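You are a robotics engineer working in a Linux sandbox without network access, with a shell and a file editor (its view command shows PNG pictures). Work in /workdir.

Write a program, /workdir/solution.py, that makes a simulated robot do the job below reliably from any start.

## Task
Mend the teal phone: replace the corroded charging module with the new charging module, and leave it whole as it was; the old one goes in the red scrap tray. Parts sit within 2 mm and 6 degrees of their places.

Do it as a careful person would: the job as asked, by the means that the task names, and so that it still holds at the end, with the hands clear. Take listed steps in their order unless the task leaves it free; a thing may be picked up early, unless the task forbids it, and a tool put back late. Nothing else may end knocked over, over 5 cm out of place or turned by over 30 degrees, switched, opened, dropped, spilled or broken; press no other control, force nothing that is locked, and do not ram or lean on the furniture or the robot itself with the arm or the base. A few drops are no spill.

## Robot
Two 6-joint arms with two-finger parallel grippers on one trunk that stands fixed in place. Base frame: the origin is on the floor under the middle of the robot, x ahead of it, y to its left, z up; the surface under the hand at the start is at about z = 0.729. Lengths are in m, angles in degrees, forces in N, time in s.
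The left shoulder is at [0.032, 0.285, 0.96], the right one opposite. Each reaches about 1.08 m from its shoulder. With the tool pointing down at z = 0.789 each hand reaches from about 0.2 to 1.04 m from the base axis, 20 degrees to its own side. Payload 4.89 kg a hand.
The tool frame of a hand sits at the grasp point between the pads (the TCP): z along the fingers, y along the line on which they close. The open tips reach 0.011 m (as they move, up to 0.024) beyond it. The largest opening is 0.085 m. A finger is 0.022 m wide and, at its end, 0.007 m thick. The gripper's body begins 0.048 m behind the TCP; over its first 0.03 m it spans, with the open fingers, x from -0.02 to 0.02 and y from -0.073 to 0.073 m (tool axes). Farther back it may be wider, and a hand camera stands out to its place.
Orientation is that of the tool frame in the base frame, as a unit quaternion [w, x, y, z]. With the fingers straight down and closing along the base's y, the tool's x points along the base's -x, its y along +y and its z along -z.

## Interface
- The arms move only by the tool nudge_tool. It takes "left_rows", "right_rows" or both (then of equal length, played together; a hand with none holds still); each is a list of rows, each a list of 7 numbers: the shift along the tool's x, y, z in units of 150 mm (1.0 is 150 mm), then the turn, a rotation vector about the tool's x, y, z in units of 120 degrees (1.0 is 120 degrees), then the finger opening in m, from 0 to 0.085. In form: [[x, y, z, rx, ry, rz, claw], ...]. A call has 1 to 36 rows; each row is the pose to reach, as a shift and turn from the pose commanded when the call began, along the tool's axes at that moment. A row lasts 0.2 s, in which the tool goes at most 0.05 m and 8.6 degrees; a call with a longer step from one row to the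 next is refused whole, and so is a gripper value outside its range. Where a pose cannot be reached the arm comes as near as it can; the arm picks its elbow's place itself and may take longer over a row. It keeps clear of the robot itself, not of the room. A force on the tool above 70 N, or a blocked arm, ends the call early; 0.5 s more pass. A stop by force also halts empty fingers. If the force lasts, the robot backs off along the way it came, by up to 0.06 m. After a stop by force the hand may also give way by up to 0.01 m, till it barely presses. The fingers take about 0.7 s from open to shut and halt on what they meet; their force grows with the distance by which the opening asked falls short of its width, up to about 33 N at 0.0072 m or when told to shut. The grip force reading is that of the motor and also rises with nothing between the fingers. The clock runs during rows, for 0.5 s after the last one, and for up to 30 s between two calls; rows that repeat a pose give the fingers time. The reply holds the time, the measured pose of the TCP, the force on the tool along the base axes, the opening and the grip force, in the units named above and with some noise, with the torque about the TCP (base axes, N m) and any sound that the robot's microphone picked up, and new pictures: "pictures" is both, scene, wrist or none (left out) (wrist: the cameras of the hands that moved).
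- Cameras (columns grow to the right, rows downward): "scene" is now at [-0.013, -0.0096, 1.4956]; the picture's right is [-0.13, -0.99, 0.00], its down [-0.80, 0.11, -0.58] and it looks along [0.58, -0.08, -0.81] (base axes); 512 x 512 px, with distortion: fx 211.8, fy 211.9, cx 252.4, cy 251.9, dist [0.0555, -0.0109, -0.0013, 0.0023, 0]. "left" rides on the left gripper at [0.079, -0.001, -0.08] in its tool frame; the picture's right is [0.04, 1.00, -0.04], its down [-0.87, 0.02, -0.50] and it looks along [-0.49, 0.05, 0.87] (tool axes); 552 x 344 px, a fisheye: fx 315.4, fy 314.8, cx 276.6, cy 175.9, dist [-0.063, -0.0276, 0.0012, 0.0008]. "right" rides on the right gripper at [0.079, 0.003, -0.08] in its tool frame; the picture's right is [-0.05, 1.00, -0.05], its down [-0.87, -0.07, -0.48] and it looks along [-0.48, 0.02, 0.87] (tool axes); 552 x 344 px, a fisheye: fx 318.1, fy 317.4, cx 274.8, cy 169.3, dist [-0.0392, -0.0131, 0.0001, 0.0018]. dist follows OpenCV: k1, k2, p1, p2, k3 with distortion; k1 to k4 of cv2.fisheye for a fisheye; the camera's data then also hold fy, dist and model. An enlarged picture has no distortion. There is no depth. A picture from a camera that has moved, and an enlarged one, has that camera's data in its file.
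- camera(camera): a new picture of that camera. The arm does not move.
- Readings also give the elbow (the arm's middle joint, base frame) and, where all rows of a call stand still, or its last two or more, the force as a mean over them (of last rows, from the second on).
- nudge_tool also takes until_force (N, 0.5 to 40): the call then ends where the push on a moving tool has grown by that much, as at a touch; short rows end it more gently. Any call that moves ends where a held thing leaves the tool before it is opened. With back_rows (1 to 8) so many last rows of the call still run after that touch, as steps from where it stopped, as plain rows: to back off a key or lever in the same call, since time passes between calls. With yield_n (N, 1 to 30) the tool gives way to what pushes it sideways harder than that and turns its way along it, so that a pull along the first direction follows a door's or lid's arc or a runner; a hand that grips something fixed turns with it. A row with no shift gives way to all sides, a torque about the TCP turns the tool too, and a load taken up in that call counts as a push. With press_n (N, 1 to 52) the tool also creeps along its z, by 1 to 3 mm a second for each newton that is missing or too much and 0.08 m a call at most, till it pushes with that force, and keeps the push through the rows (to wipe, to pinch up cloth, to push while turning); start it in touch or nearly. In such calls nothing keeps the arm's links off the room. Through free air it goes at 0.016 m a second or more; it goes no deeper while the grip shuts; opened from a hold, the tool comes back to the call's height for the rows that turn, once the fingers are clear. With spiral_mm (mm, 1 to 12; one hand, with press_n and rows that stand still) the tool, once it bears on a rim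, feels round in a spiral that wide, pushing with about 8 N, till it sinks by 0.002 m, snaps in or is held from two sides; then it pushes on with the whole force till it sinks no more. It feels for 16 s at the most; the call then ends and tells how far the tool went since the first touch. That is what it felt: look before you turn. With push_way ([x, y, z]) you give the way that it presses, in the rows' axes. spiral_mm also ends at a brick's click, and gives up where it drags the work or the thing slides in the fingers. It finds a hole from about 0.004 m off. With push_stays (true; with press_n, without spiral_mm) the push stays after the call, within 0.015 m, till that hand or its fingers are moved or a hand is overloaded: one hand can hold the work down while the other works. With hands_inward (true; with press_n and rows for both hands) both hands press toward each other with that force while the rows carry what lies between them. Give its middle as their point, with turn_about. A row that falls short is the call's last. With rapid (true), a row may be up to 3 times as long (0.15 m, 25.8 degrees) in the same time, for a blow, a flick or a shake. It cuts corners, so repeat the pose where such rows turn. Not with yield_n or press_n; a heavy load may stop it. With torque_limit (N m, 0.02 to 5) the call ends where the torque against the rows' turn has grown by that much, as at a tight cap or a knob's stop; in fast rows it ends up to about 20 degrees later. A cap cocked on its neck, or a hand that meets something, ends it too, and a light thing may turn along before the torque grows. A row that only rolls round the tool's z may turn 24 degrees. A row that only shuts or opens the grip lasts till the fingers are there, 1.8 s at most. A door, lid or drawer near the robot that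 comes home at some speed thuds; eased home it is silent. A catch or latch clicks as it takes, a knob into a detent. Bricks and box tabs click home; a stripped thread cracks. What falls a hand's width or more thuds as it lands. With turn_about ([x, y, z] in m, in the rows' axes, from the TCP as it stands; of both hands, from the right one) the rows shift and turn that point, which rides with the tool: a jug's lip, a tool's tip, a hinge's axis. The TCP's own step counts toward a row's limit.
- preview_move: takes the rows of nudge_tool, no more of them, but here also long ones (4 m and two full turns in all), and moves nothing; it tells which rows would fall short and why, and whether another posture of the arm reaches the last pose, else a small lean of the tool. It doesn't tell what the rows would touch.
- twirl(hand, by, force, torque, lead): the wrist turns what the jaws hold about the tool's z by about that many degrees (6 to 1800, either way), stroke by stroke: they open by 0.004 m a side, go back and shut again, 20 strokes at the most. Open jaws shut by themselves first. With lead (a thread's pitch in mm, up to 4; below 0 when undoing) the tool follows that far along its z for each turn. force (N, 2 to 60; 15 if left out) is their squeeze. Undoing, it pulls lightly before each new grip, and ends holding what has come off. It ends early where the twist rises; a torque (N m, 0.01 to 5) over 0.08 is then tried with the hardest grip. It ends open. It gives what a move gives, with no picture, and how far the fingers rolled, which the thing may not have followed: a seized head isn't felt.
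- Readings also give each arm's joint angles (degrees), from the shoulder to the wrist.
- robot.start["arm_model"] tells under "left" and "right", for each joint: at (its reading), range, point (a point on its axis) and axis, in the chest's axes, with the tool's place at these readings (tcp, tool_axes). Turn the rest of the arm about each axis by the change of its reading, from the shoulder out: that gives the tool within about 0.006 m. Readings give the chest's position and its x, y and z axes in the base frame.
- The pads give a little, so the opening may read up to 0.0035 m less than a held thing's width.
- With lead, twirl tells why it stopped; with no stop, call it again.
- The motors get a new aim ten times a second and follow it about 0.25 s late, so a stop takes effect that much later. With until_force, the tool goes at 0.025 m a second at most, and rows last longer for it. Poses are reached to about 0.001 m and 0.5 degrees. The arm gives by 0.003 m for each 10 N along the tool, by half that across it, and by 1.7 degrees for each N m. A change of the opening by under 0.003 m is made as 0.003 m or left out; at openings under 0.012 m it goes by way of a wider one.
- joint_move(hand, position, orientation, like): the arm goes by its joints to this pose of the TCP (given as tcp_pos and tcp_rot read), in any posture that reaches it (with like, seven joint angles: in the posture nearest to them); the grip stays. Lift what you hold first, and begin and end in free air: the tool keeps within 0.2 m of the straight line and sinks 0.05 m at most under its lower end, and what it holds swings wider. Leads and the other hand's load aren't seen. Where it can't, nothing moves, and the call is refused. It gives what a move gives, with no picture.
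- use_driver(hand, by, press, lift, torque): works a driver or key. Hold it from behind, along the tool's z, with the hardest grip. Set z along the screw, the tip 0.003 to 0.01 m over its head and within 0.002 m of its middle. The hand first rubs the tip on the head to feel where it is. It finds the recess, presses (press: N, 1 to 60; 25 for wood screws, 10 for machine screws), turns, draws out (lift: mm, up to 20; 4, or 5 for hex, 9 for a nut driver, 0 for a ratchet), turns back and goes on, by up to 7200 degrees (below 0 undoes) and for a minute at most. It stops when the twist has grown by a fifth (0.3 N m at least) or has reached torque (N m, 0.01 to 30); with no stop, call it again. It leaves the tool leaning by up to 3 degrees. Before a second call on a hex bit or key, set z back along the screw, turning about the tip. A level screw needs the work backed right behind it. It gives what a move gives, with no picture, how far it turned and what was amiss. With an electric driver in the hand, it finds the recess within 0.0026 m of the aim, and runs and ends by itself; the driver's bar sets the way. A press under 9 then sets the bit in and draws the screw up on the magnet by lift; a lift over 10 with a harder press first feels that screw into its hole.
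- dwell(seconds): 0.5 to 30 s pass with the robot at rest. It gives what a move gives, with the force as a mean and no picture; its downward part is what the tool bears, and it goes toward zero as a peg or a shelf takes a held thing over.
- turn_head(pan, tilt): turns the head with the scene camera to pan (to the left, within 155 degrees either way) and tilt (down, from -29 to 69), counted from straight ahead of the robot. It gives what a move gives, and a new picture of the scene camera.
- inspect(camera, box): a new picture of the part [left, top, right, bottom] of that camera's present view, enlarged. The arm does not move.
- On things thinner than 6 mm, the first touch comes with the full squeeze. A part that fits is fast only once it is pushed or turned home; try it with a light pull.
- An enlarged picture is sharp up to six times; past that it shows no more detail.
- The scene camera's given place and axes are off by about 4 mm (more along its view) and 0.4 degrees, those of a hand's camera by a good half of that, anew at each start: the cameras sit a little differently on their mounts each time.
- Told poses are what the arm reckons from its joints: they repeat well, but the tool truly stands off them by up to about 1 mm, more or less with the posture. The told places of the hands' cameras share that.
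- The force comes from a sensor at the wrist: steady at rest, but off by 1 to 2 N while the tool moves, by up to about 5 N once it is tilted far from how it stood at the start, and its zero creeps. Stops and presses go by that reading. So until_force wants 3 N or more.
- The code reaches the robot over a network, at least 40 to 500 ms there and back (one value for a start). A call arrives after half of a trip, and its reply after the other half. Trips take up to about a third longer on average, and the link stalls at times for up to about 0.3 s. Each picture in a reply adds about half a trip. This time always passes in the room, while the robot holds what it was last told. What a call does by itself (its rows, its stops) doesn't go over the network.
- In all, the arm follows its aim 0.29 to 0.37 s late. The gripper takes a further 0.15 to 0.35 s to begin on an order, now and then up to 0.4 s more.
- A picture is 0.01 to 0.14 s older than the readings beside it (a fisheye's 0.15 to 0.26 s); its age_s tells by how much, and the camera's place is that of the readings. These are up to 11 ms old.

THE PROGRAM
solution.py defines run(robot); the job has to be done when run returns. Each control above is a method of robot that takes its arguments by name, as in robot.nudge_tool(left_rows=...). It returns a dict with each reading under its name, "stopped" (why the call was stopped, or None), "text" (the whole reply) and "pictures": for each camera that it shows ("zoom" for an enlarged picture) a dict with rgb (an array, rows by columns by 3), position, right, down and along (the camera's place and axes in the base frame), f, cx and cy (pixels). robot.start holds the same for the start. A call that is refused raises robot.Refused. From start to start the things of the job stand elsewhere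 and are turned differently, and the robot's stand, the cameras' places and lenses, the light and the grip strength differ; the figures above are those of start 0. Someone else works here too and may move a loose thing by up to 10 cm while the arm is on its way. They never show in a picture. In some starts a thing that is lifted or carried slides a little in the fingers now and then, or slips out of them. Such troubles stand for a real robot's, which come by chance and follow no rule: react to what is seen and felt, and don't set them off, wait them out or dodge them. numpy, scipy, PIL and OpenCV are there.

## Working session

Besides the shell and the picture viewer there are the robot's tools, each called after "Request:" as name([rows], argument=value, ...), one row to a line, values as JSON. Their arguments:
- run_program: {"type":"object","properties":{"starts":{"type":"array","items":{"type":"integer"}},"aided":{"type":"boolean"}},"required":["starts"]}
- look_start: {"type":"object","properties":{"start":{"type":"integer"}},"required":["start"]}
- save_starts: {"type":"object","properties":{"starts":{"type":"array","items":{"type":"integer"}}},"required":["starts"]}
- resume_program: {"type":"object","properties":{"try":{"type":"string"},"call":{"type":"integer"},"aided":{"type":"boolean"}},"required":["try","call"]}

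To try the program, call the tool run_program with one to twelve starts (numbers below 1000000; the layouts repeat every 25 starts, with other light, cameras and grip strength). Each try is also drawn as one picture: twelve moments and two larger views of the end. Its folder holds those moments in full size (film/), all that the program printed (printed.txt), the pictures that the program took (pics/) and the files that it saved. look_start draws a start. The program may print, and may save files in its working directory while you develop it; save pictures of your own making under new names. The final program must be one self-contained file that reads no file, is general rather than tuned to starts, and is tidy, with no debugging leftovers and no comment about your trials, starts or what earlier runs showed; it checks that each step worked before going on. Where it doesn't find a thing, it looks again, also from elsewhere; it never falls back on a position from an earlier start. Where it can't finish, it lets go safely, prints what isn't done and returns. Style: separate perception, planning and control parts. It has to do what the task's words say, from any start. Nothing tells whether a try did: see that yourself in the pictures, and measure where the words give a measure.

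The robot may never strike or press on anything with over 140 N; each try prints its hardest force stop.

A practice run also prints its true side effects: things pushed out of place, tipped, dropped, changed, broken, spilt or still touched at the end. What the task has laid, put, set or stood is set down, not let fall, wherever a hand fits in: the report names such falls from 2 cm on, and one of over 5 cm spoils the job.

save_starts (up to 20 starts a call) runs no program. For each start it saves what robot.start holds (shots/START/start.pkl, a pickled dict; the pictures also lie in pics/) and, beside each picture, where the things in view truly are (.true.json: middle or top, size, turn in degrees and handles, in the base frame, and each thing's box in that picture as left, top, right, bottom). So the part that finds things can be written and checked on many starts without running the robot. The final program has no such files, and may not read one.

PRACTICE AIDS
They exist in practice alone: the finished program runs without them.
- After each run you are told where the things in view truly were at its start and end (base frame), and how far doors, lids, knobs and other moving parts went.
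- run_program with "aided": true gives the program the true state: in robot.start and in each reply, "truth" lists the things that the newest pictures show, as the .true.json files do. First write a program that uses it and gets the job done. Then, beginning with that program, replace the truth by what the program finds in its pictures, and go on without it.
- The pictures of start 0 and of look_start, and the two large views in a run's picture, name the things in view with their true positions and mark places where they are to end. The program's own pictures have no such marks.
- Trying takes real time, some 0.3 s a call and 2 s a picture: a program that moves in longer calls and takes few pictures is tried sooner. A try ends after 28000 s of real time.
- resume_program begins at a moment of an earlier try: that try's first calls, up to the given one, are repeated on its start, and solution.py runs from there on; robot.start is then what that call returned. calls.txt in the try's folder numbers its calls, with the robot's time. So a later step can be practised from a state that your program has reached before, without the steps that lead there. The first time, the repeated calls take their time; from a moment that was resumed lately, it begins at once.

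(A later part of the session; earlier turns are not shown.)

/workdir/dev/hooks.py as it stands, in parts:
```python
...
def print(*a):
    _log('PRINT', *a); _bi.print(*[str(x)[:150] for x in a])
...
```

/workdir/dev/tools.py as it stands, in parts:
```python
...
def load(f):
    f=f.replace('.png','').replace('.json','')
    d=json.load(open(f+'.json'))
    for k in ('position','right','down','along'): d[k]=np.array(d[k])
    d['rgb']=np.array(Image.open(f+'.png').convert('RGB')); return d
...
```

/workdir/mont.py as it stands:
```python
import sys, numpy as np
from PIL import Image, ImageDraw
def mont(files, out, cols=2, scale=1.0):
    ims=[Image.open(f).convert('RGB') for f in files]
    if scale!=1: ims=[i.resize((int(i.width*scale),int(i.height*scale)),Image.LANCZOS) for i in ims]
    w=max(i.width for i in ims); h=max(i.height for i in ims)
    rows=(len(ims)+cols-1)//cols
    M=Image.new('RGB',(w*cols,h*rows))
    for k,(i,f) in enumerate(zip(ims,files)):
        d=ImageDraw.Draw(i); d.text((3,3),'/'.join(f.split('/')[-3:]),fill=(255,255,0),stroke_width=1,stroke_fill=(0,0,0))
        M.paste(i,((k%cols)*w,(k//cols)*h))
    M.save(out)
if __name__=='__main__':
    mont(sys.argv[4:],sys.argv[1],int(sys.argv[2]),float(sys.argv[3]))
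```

View /tmp/o.png

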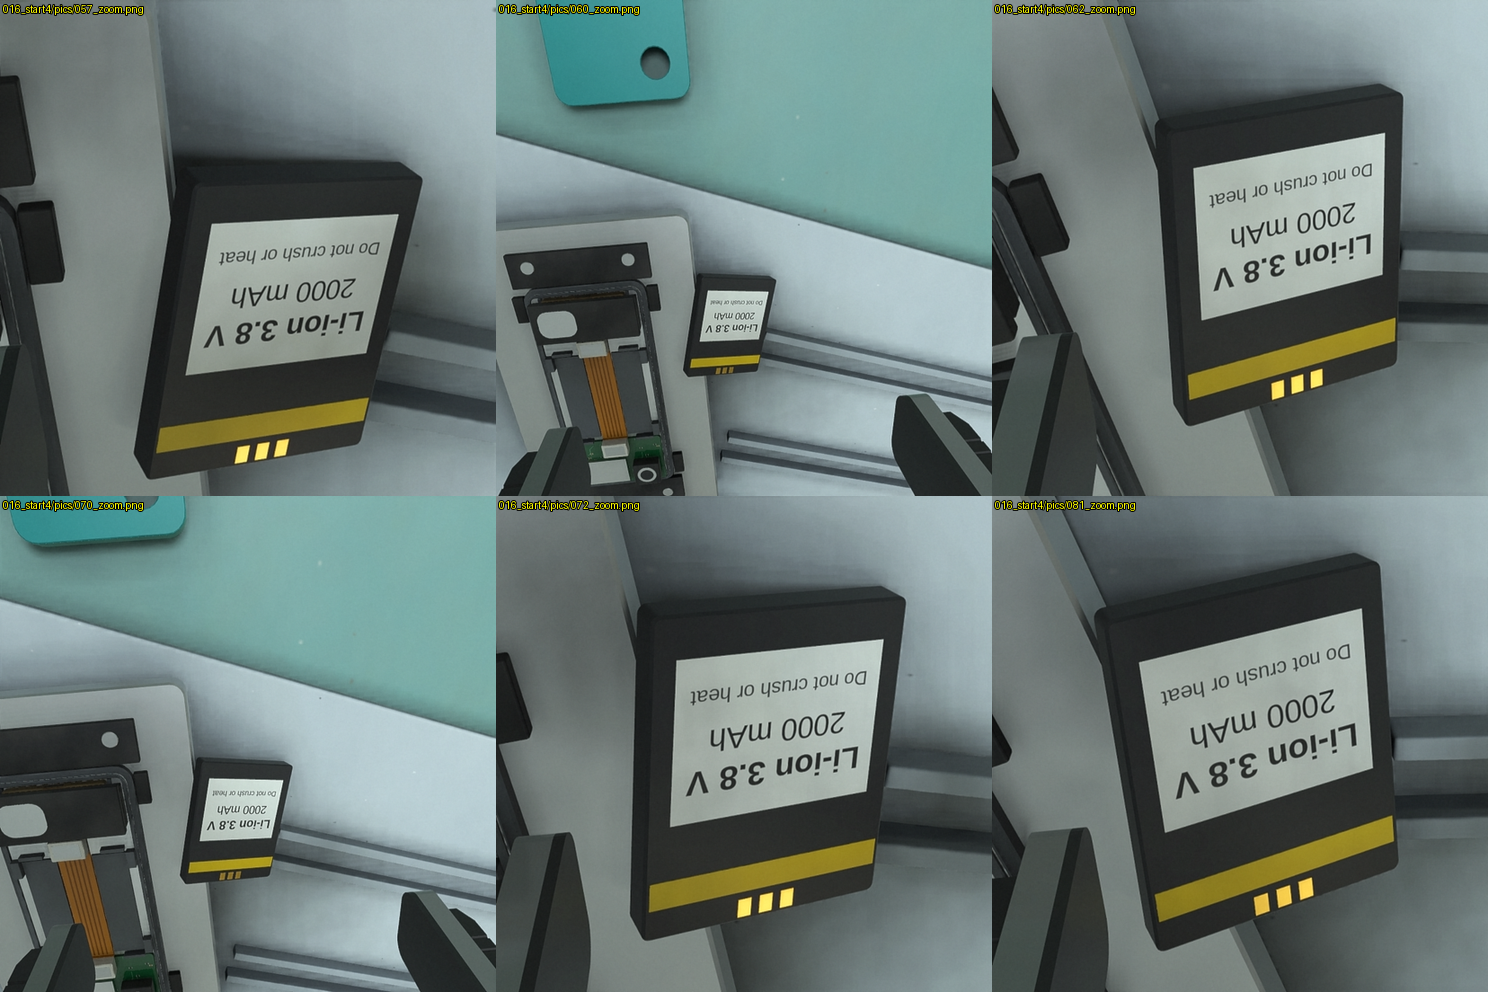

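```bash
cd /workdir && python3 mont.py /tmp/o.png 2 1.4 runs/016_start{1,4,5,7}/pics/004_zoom.png; python3 - <<'E'
import json
for t in json.load(open('/workdir/shots/4/pics/000_scene.true.json')): print(t)
E
```

```text
time_s
thingsTraceback (most recent call last):
  File "/workdir/mont.py", line 14, in <module>
    mont(sys.argv[4:],sys.argv[1],int(sys.argv[2]),float(sys.argv[3]))
    ~~~~^^^^^^^^^^^^^^^^^^^^^^^^^^^^^^^^^^^^^^^^^^^^^^^^^^^^^^^^^^^^^^
  File "/workdir/mont.py", line 4, in mont
    ims=[Image.open(f).convert('RGB') for f in files]
         ~~~~~~~~~~^^^
    fp = builtins.open(filename, "rb")
FileNotFoundError: [Errno 2] No such file or directory: 'runs/016_start5/pics/004_zoom.png'
```

View /tmp/o.png

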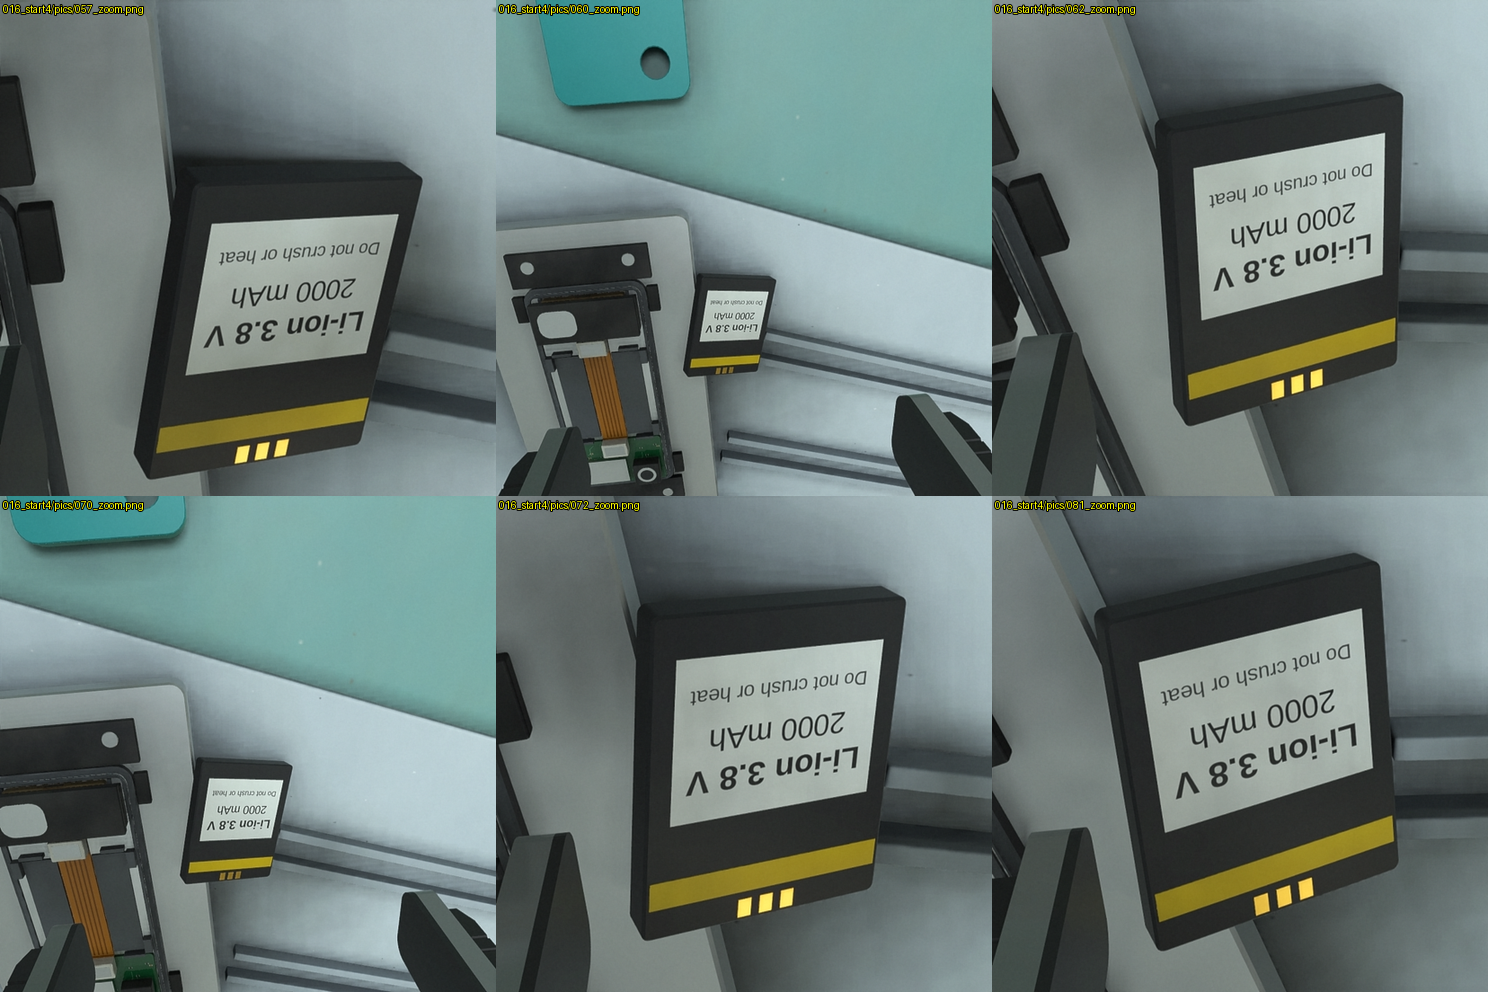

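```bash
cd /workdir && F=""; for s in 1 4 5 7; do F="$F $(ls runs/016_start$s/pics/*_zoom.png | head -1)"; done; python3 mont.py /tmp/o.png 2 1.5 $F; python3 - <<'E'
import json
for t in json.load(open('/workdir/shots/4/pics/000_scene.true.json'))['things']: print(t)
E
```

```text
{'name': 'phone body', 'centre': [0.61, 0.043, 0.766], 'size': [0.061, 0.134, 0.013], 'yaw': -72.0, 'tilt': 0, 'foot_top_z': [0.759, 0.773]}
{'name': 'charging module', 'centre': [0.564, -0.101, 0.753], 'size': [0.04, 0.031, 0.004], 'yaw': -92.0, 'tilt': 0, 'foot_top_z': [0.751, 0.755], 'box': [275, 268, 287, 275]}
{'name': 'teal back cover', 'centre': [0.61, 0.043, 0.769], 'size': [0.061, 0.134, 0.012], 'yaw': -72.0, 'tilt': 0, 'foot_top_z': [0.764, 0.775], 'box': [230, 244, 255, 275]}
{'name': 'scrap', 'top': [0.632, -0.192, 0.747], 'size': [0.088, 0.072], 'yaw': -91.0}
{'name': 'phone holder', 'centre': [0.61, 0.043, 0.753], 'size': [0.111, 0.194, 0.02], 'yaw': -72.0, 'tilt': 0, 'foot_top_z': [0.743, 0.763], 'box': [223, 241, 264, 287]}
{'name': 'port repair parts board', 'centre': [0.629, 0.031, 0.743], 'size': [0.7, 0.278, 0.015], 'yaw': -92.0, 'tilt': 0, 'foot_top_z': [0.736, 0.751], 'box': [146, 233, 343, 293]}
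{'name': 'red scrap tray', 'centre': [0.632, -0.192, 0.753], 'size': [0.094, 0.078, 0.019], 'yaw': -91.0, 'tilt': 0, 'foot_top_z': [0.743, 0.762], 'box': [290, 248, 317, 266]}
{'name': 'port repair leaflet', 'centre': [0.902, 0.029, 0.868], 'size': [0.42, 0.193, 0.265], 'yaw': -91.0, 'tilt': 0, 'foot_top_z': [0.736, 1.001], 'box': [192, 154, 299, 229]}
```

View /tmp/o.png

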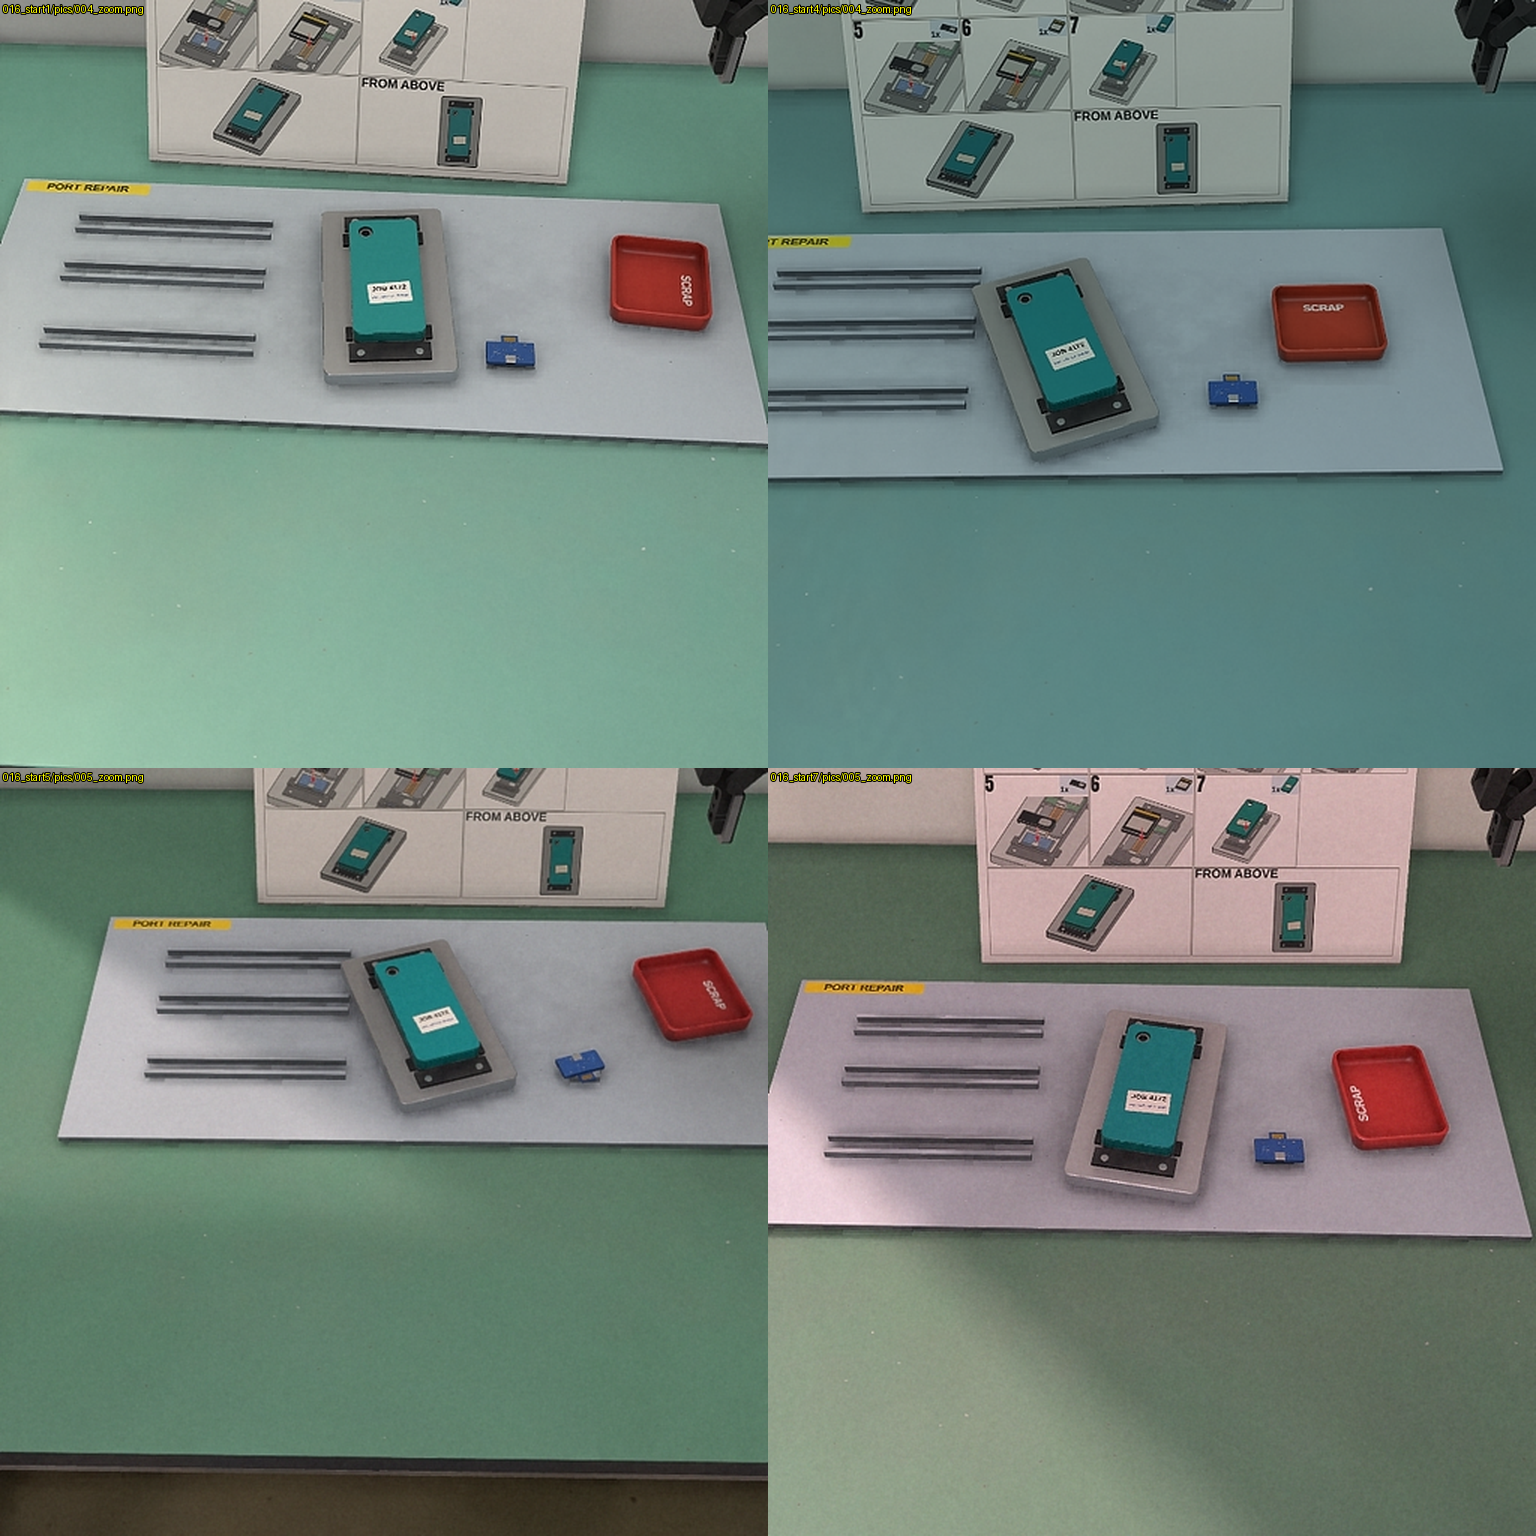

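```bash
cd /workdir && ls dev; tail -45 runs/017_start5/solution.py | cut -c1-200; cut -c1-190 runs/017_start5/log.txt | tail -48
```

```text
bundle.py
cal0.pkl
calib0.py
e1.py
e2.py
e3.py
e4.py
e5.py
e6.py
e7.py
e8.py
e9.py
final.py
fitgeo.py
geo.py
hooks.py
lib0.py
refit.py
replay.py
resume.py
resume_tail.py
show.py
tools.py
_run = run
def run(robot):
    t0 = _tm.time()
    try:
        _run(_Robot(robot))
    except Exception:
        _log(_tb.format_exc()); _bi.print(_tb.format_exc()[-400:])
    st = dict(robot.start); st['pictures'] = {a: {x: (y if x != 'rgb' else y.shape) for x, y in b.items()} for a, b in st['pictures'].items()}
    _pk.dump((st, _S['calls']), open('calls.pkl', 'wb'))
    _log('real %.0f s cpu %.0f s pics %d' % (_tm.time() - t0, _tm.process_time(), _S['pic']))

_STATE=b'eJyM1nv8//lc4P1xiiWlpLW0LUpmWx22S1FpfqRSJokklrjGHIx1GMZQYkVK0WzELym1RAetkC3kOA5JsWoclpIKOaSDQwcplWsez573t9lrr6ub/tjb4/Y113X7/N6v1+v5vD/88j/2rCucMv/3X06eeuHlH3DB2fc7efqnXHiF+5173n3PPnnhZ9/3gfe
import base64 as _b64, zlib as _zl
_st = _pk.loads(_zl.decompress(_b64.b64decode(_STATE))); _init0 = Repair.__init__; _steps0 = Repair.steps
def _init(s, robot):
    robot.start = dict(robot.start, pictures=_st['lens'], arm_model=robot.start.get('arm_model') or {'right': {'point': [[0.06, -0.42, 0]]}, 'left': {'point': [[0.06, 0.42, 0]]}})
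    _init0(s, robot); P = {p.name: p for p in (*STACK, OLD_MODULE, NEW_MODULE)}; sc = s.scout
    b = s.bench = sc.bench = Bench(_st['phone'], _st['scale'])
    b.places = {P[k]: v for k, v in _st['places'].items()}; b.fitted = {P[k] for k in _st['fitted']}; b.tray = _st['tray']; b.mat_points, b.mat_room = (x.astype(float) for x in _st['mat'])
    sc.wrist.correction = _st['corr']; sc.wrist.balance, sc.scene.balance = _st['bal']; sc.wrist.mount, sc.scene.mount = _st['mount']
    s.held = P.get(_st['held']); s.grip = _st['grip']; s.hand.aim = _st['aim']; s.hand.opening = _st['opening']; s.hand.loaded = bool(s.held)
Repair.__init__ = _init
Repair.steps = lambda s: _steps0(s)[_st['step']:]
def go(r):
    b,h,sc=r.bench,r.hand,r.scout; seat=b.seat(OLD_MODULE); w=b.width(OLD_MODULE)
    at=lambda x,y,z,op,yaw=0: b.phone@pose((x*b.unit,y*b.unit,z*MM+finger_reach(op)),yaw)
    pic=lambda: sc.wrist.look(apply(seat,b.shapes[OLD_MODULE].surround(0.004)))
    # touch heights with several openings over the side ribs
    for op in (w-0.006,w+0.0012,w+0.005,w+0.002,w+0.008):
        h.travel(at(-52.8,0,9,op),0,op); h.set_fingers(op); h.feel(at(-52.8,0,0,op)); _log('TOUCH y',op*1000,(h.width-w)*1000)
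    op=w+0.0024; h.travel(at(-52.8,0,9,op),0,op); h.set_fingers(op); h.feel(at(-52.8,0,3,op)); pic()
    h.set_fingers(w-0.001); pic(); h.set_fingers(w-0.005); pic(); h.set_fingers(w+0.004)
    wx=23*b.unit
    for op in (wx+0.006,wx+0.002):
        h.travel(at(-52.8,0,9,op,90),b.travel_level,op); h.set_fingers(op); h.feel(at(-52.8,0,0,op,90)); _log('TOUCH x',op*1000,(h.width-wx)*1000)
    pic(); h.set_fingers(wx-0.005); pic(); h.sounds=''
    for k in range(8):
        h.move(raised(h.aim,0.002))
        if 'pop' in h.sounds: break
    pic()
    for k in range(3): h.move(h.aim,settle=34)
    pic()

Repair.steps=lambda s:[("go",lambda: go(s))]
ATTEMPTS=1
  3 153.5     mv F tip (-49.8 -0.0 5.4 | 0.1 -0.1 -0.0) err [-0.29 -0.06  0.  ] w 33.9/33.7 g 0 f [ 0.2 -0.2  0.9] ): the force on the tool changed by as muc
  3 153.5 TOUCH y 33.68613311684412 -5.786133116844116
  4 155.5     mv   tip (-50.0 0.0 8.2 | 0.1 -0.1 -0.0) err [-0.09 -0.06  0.82] w 41.3/40.9 g 0 f [ 0.3 -0.1  0. ] 
  5 156.8     mv   tip (-50.2 0.1 9.6 | 0.1 -0.1 -0.0) err [ 0.11 -0.06 -0.58] w 41.3/40.9 g 0 f [ 0.5 -0.1 -0.1] 
  6 159.4     mv F tip (-50.1 0.3 2.8 | 0.1 -0.1 -0.1) err [ 0.11 -0.36  0.  ] w 41.3/40.9 g 0 f [0.4 0.  1.2] d): the force on the tool changed by as mu
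  6 159.4 TOUCH y 40.886133116844114 1.6138668831558873
  7 160.9     mv   tip (-50.1 0.2 9.0 | 0.1 -0.1 -0.0) err [ 0.11 -0.16  0.09] w 45.1/44.7 g 0 f [ 0.3 -0.2  0.1] 
  8 162.3     mv   tip (-50.1 0.2 8.9 | 0.1 -0.1 -0.0) err [ 0.11 -0.16  0.19] w 45.1/44.7 g 0 f [-0.1 -0.1  0.3] 
  9 165.0     mv F tip (-50.1 0.1 2.3 | 0.1 -0.1 -0.0) err [ 0.01 -0.06  0.  ] w 45.1/44.7 g 0 f [0.2 0.1 0.7] d): the force on the tool changed by as mu
  9 165.0 TOUCH y 44.68613311684411 5.413866883155885
 10 166.7     mv   tip (-50.1 0.2 8.6 | 0.1 -0.1 -0.0) err [ 0.01 -0.16  0.21] w 40.0/41.7 g 0 f [ 0.3 -0.2 -0.4] 
 11 168.1     mv   tip (-50.0 0.3 8.6 | 0.1 -0.1 -0.0) err [ 0.01 -0.26  0.21] w 40.0/41.7 g 0 f [ 0.3  0.1 -0.4] 
 12 170.3     mv F tip (-50.3 0.2 3.1 | 0.1 0.0 -0.1) err [ 0.21 -0.16  0.  ] w 40.0/41.7 g 0 f [-0.2  0.   0.1] ): the force on the tool changed by as muc
 12 170.3 TOUCH y 41.68613311684412 0.3138668831558847
 13 172.3     mv   tip (-50.3 0.3 9.4 | 0.1 -0.1 -0.1) err [ 0.31 -0.26 -0.31] w 48.0/47.7 g 0 f [-0.2 -0.1  0. ] 
 14 173.6     mv   tip (-50.4 0.3 9.3 | 0.1 0.0 -0.1) err [ 0.31 -0.26 -0.21] w 48.0/47.7 g 0 f [-0.3  0.   0. ] 
 15 176.1     mv F tip (-50.3 0.2 2.5 | 0.1 0.0 0.0) err [ 0.21 -0.16  0.  ] w 48.0/47.7 g 0 f [ 0.1 -0.1  0.5] ): the force on the tool changed by as muc
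 15 176.1 TOUCH y 47.68613311684412 8.313866883155885
 16 178.0     mv   tip (-50.2 0.4 8.9 | 0.1 0.0 0.0) err [ 0.21 -0.36  0.05] w 41.9/42.1 g 0 f [ 0.7 -0.3 -0.4] 
 17 179.4     mv   tip (-50.2 0.4 8.9 | 0.1 0.0 0.0) err [ 0.21 -0.36  0.05] w 41.9/42.1 g 0 f [ 0.7 -0.2 -0.6] 
 18 181.6     mv F tip (-50.2 0.6 2.8 | 0.1 0.0 -0.1) err [ 0.21 -0.56  0.  ] w 41.9/42.1 g 0 f [ 0.2 -0.2  1. ] ): the force on the tool changed by as muc
 20 183.1     mv   tip (-50.0 -0.2 2.9 | 0.1 0.0 -0.1) err [-0.19  0.14 -0.4 ] w 39.7/38.7 g 1 f [ 0.9 -2.   2. ] 
 22 184.9     mv   tip (-50.0 -0.2 3.0 | 0.1 -0.1 -0.2) err [-0.09  0.04 -0.5 ] w 39.7/34.7 g 19 f [ 0.3 -0.7  3.2] 
 24 186.9     mv   tip (-50.1 -0.0 2.6 | 0.1 -0.1 -0.2) err [ 0.01 -0.06  0.4 ] w 43.5/43.7 g 0 f [0.1 0.5 0. ] 
 25 187.8     mv   tip (-51.1 0.2 21.8 | 0.1 -0.1 -0.2) err [ 1.01 -0.06 -0.2 ] w 43.5/43.7 g 0 f [ 0.1  0.1 -0.2] 
 26 192.9     mv   tip (-50.3 0.4 8.4 | 89.8 -0.2 -0.1) err [ 0.31 -0.26  0.54] w 27.5/27.8 g 0 f [-0.1 -0.3  0.6] 
 27 194.3     mv   tip (-50.3 0.4 8.4 | 89.8 -0.2 -0.1) err [ 0.31 -0.26  0.54] w 27.5/27.8 g 0 f [-0.1 -0.4  0.4] 
 28 196.9     mv F tip (-50.3 0.7 2.7 | 89.8 -0.1 -0.1) err [ 0.41 -0.56  0.  ] w 27.5/27.8 g 0 f [-0.3 -0.6  1. ] d): the force on the tool changed by as mu
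 28 196.9 TOUCH x 27.83686750448361 5.663132495516393
 29 197.8     mv   tip (-50.1 0.4 19.6 | 89.8 -0.2 -0.1) err [ 0.11 -0.26  0.3 ] w 27.5/27.8 g 0 f [ 0.   0.3 -0.3] 
 30 199.4     mv   tip (-50.1 0.4 9.0 | 89.8 -0.2 -0.1) err [ 0.11 -0.26 -0.01] w 23.7/23.8 g 0 f [0.  0.  0.3] 
 31 200.7     mv   tip (-50.1 0.4 9.0 | 89.8 -0.2 -0.1) err [ 0.11 -0.26 -0.01] w 23.7/23.8 g 0 f [ 0.1 -0.1  0. ] 
 32 203.3     mv F tip (-49.7 0.6 3.0 | 89.8 -0.1 -0.1) err [-0.19 -0.66  0.  ] w 23.7/23.8 g 0 f [0.1 0.1 1.4] ): the force on the tool changed by as muc
 32 203.3 TOUCH x 23.836867504483607 1.8631324955163917
 34 205.2     mv   tip (-50.1 0.6 3.1 | 89.9 -0.1 -0.1) err [ 0.11 -0.56 -0.2 ] w 22.1/16.8 g 19 f [-0.1  0.3  0.5] 
 36 206.6     mv   tip (-50.1 0.6 3.1 | 89.9 -0.1 -0.1) err [ 0.11 -0.56  1.8 ] w 22.1/16.8 g 19 f [ 0.1  0.6 -2.4] 
 37 207.7     mv   tip (-50.1 0.6 3.2 | 89.9 -0.1 -0.1) err [ 0.11 -0.56  3.7 ] w 22.1/16.8 g 19 f [ 0.3  0.5 -8. ] 
 38 208.9     mv   tip (-50.0 0.6 3.3 | 89.9 -0.1 -0.1) err [ 0.01 -0.56  5.6 ] w 22.1/16.8 g 19 f [  0.5   0.6 -14.1] 
 39 210.0     mv   tip (-50.1 0.6 10.5 | 89.8 -0.1 -0.1) err [ 0.11 -0.56  0.4 ] w 22.1/16.8 g 19 f [ 0.4 -0.3  0.4] heard: pop 
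 41 218.0     mv   tip (-50.1 0.6 10.5 | 89.8 -0.1 -0.1) err [ 0.11 -0.56  0.4 ] w 22.1/16.8 g 19 f [0.3 0.1 0.3] 
 42 225.7     mv   tip (-50.1 0.6 10.5 | 89.8 -0.1 -0.1) err [ 0.11 -0.56  0.4 ] w 22.1/16.8 g 18 f [ 0.7 -0.2  0.4] 
 43 233.5     mv   tip (-50.1 0.6 10.5 | 89.8 -0.1 -0.1) err [ 0.11 -0.56  0.4 ] w 21.6/16.8 g 19 f [0.6 0.  0.3] 
 44 233.5 PRINT The phone is mended and the corroded module lies in the scrap tray.
 44 233.5  -let_go
 45 235.4     mv   tip (-50.1 0.6 10.9 | 89.8 -0.1 -0.1) err [ 0.11 -0.56  0.4 ] w 28.0/27.6 g 0 f [0.2 0.1 0.7] 
 46 236.8     mv   tip (-50.2 0.4 30.4 | 89.8 -0.1 -0.1) err [0.1 0.2 0.5] w 28.0/27.6 g 0 f [ 0.3  0.2 -0.3] 
 47 241.2     mv   tip (-200.0 -167.5 287.1 | -14.9 -0.1 0.3) err [ 1.7 -0.3  1.6] w 28.0/27.6 g 0 f [0.4 0.1 0.3] 
 47 241.2 real 81 s cpu 1 s pics 7
```

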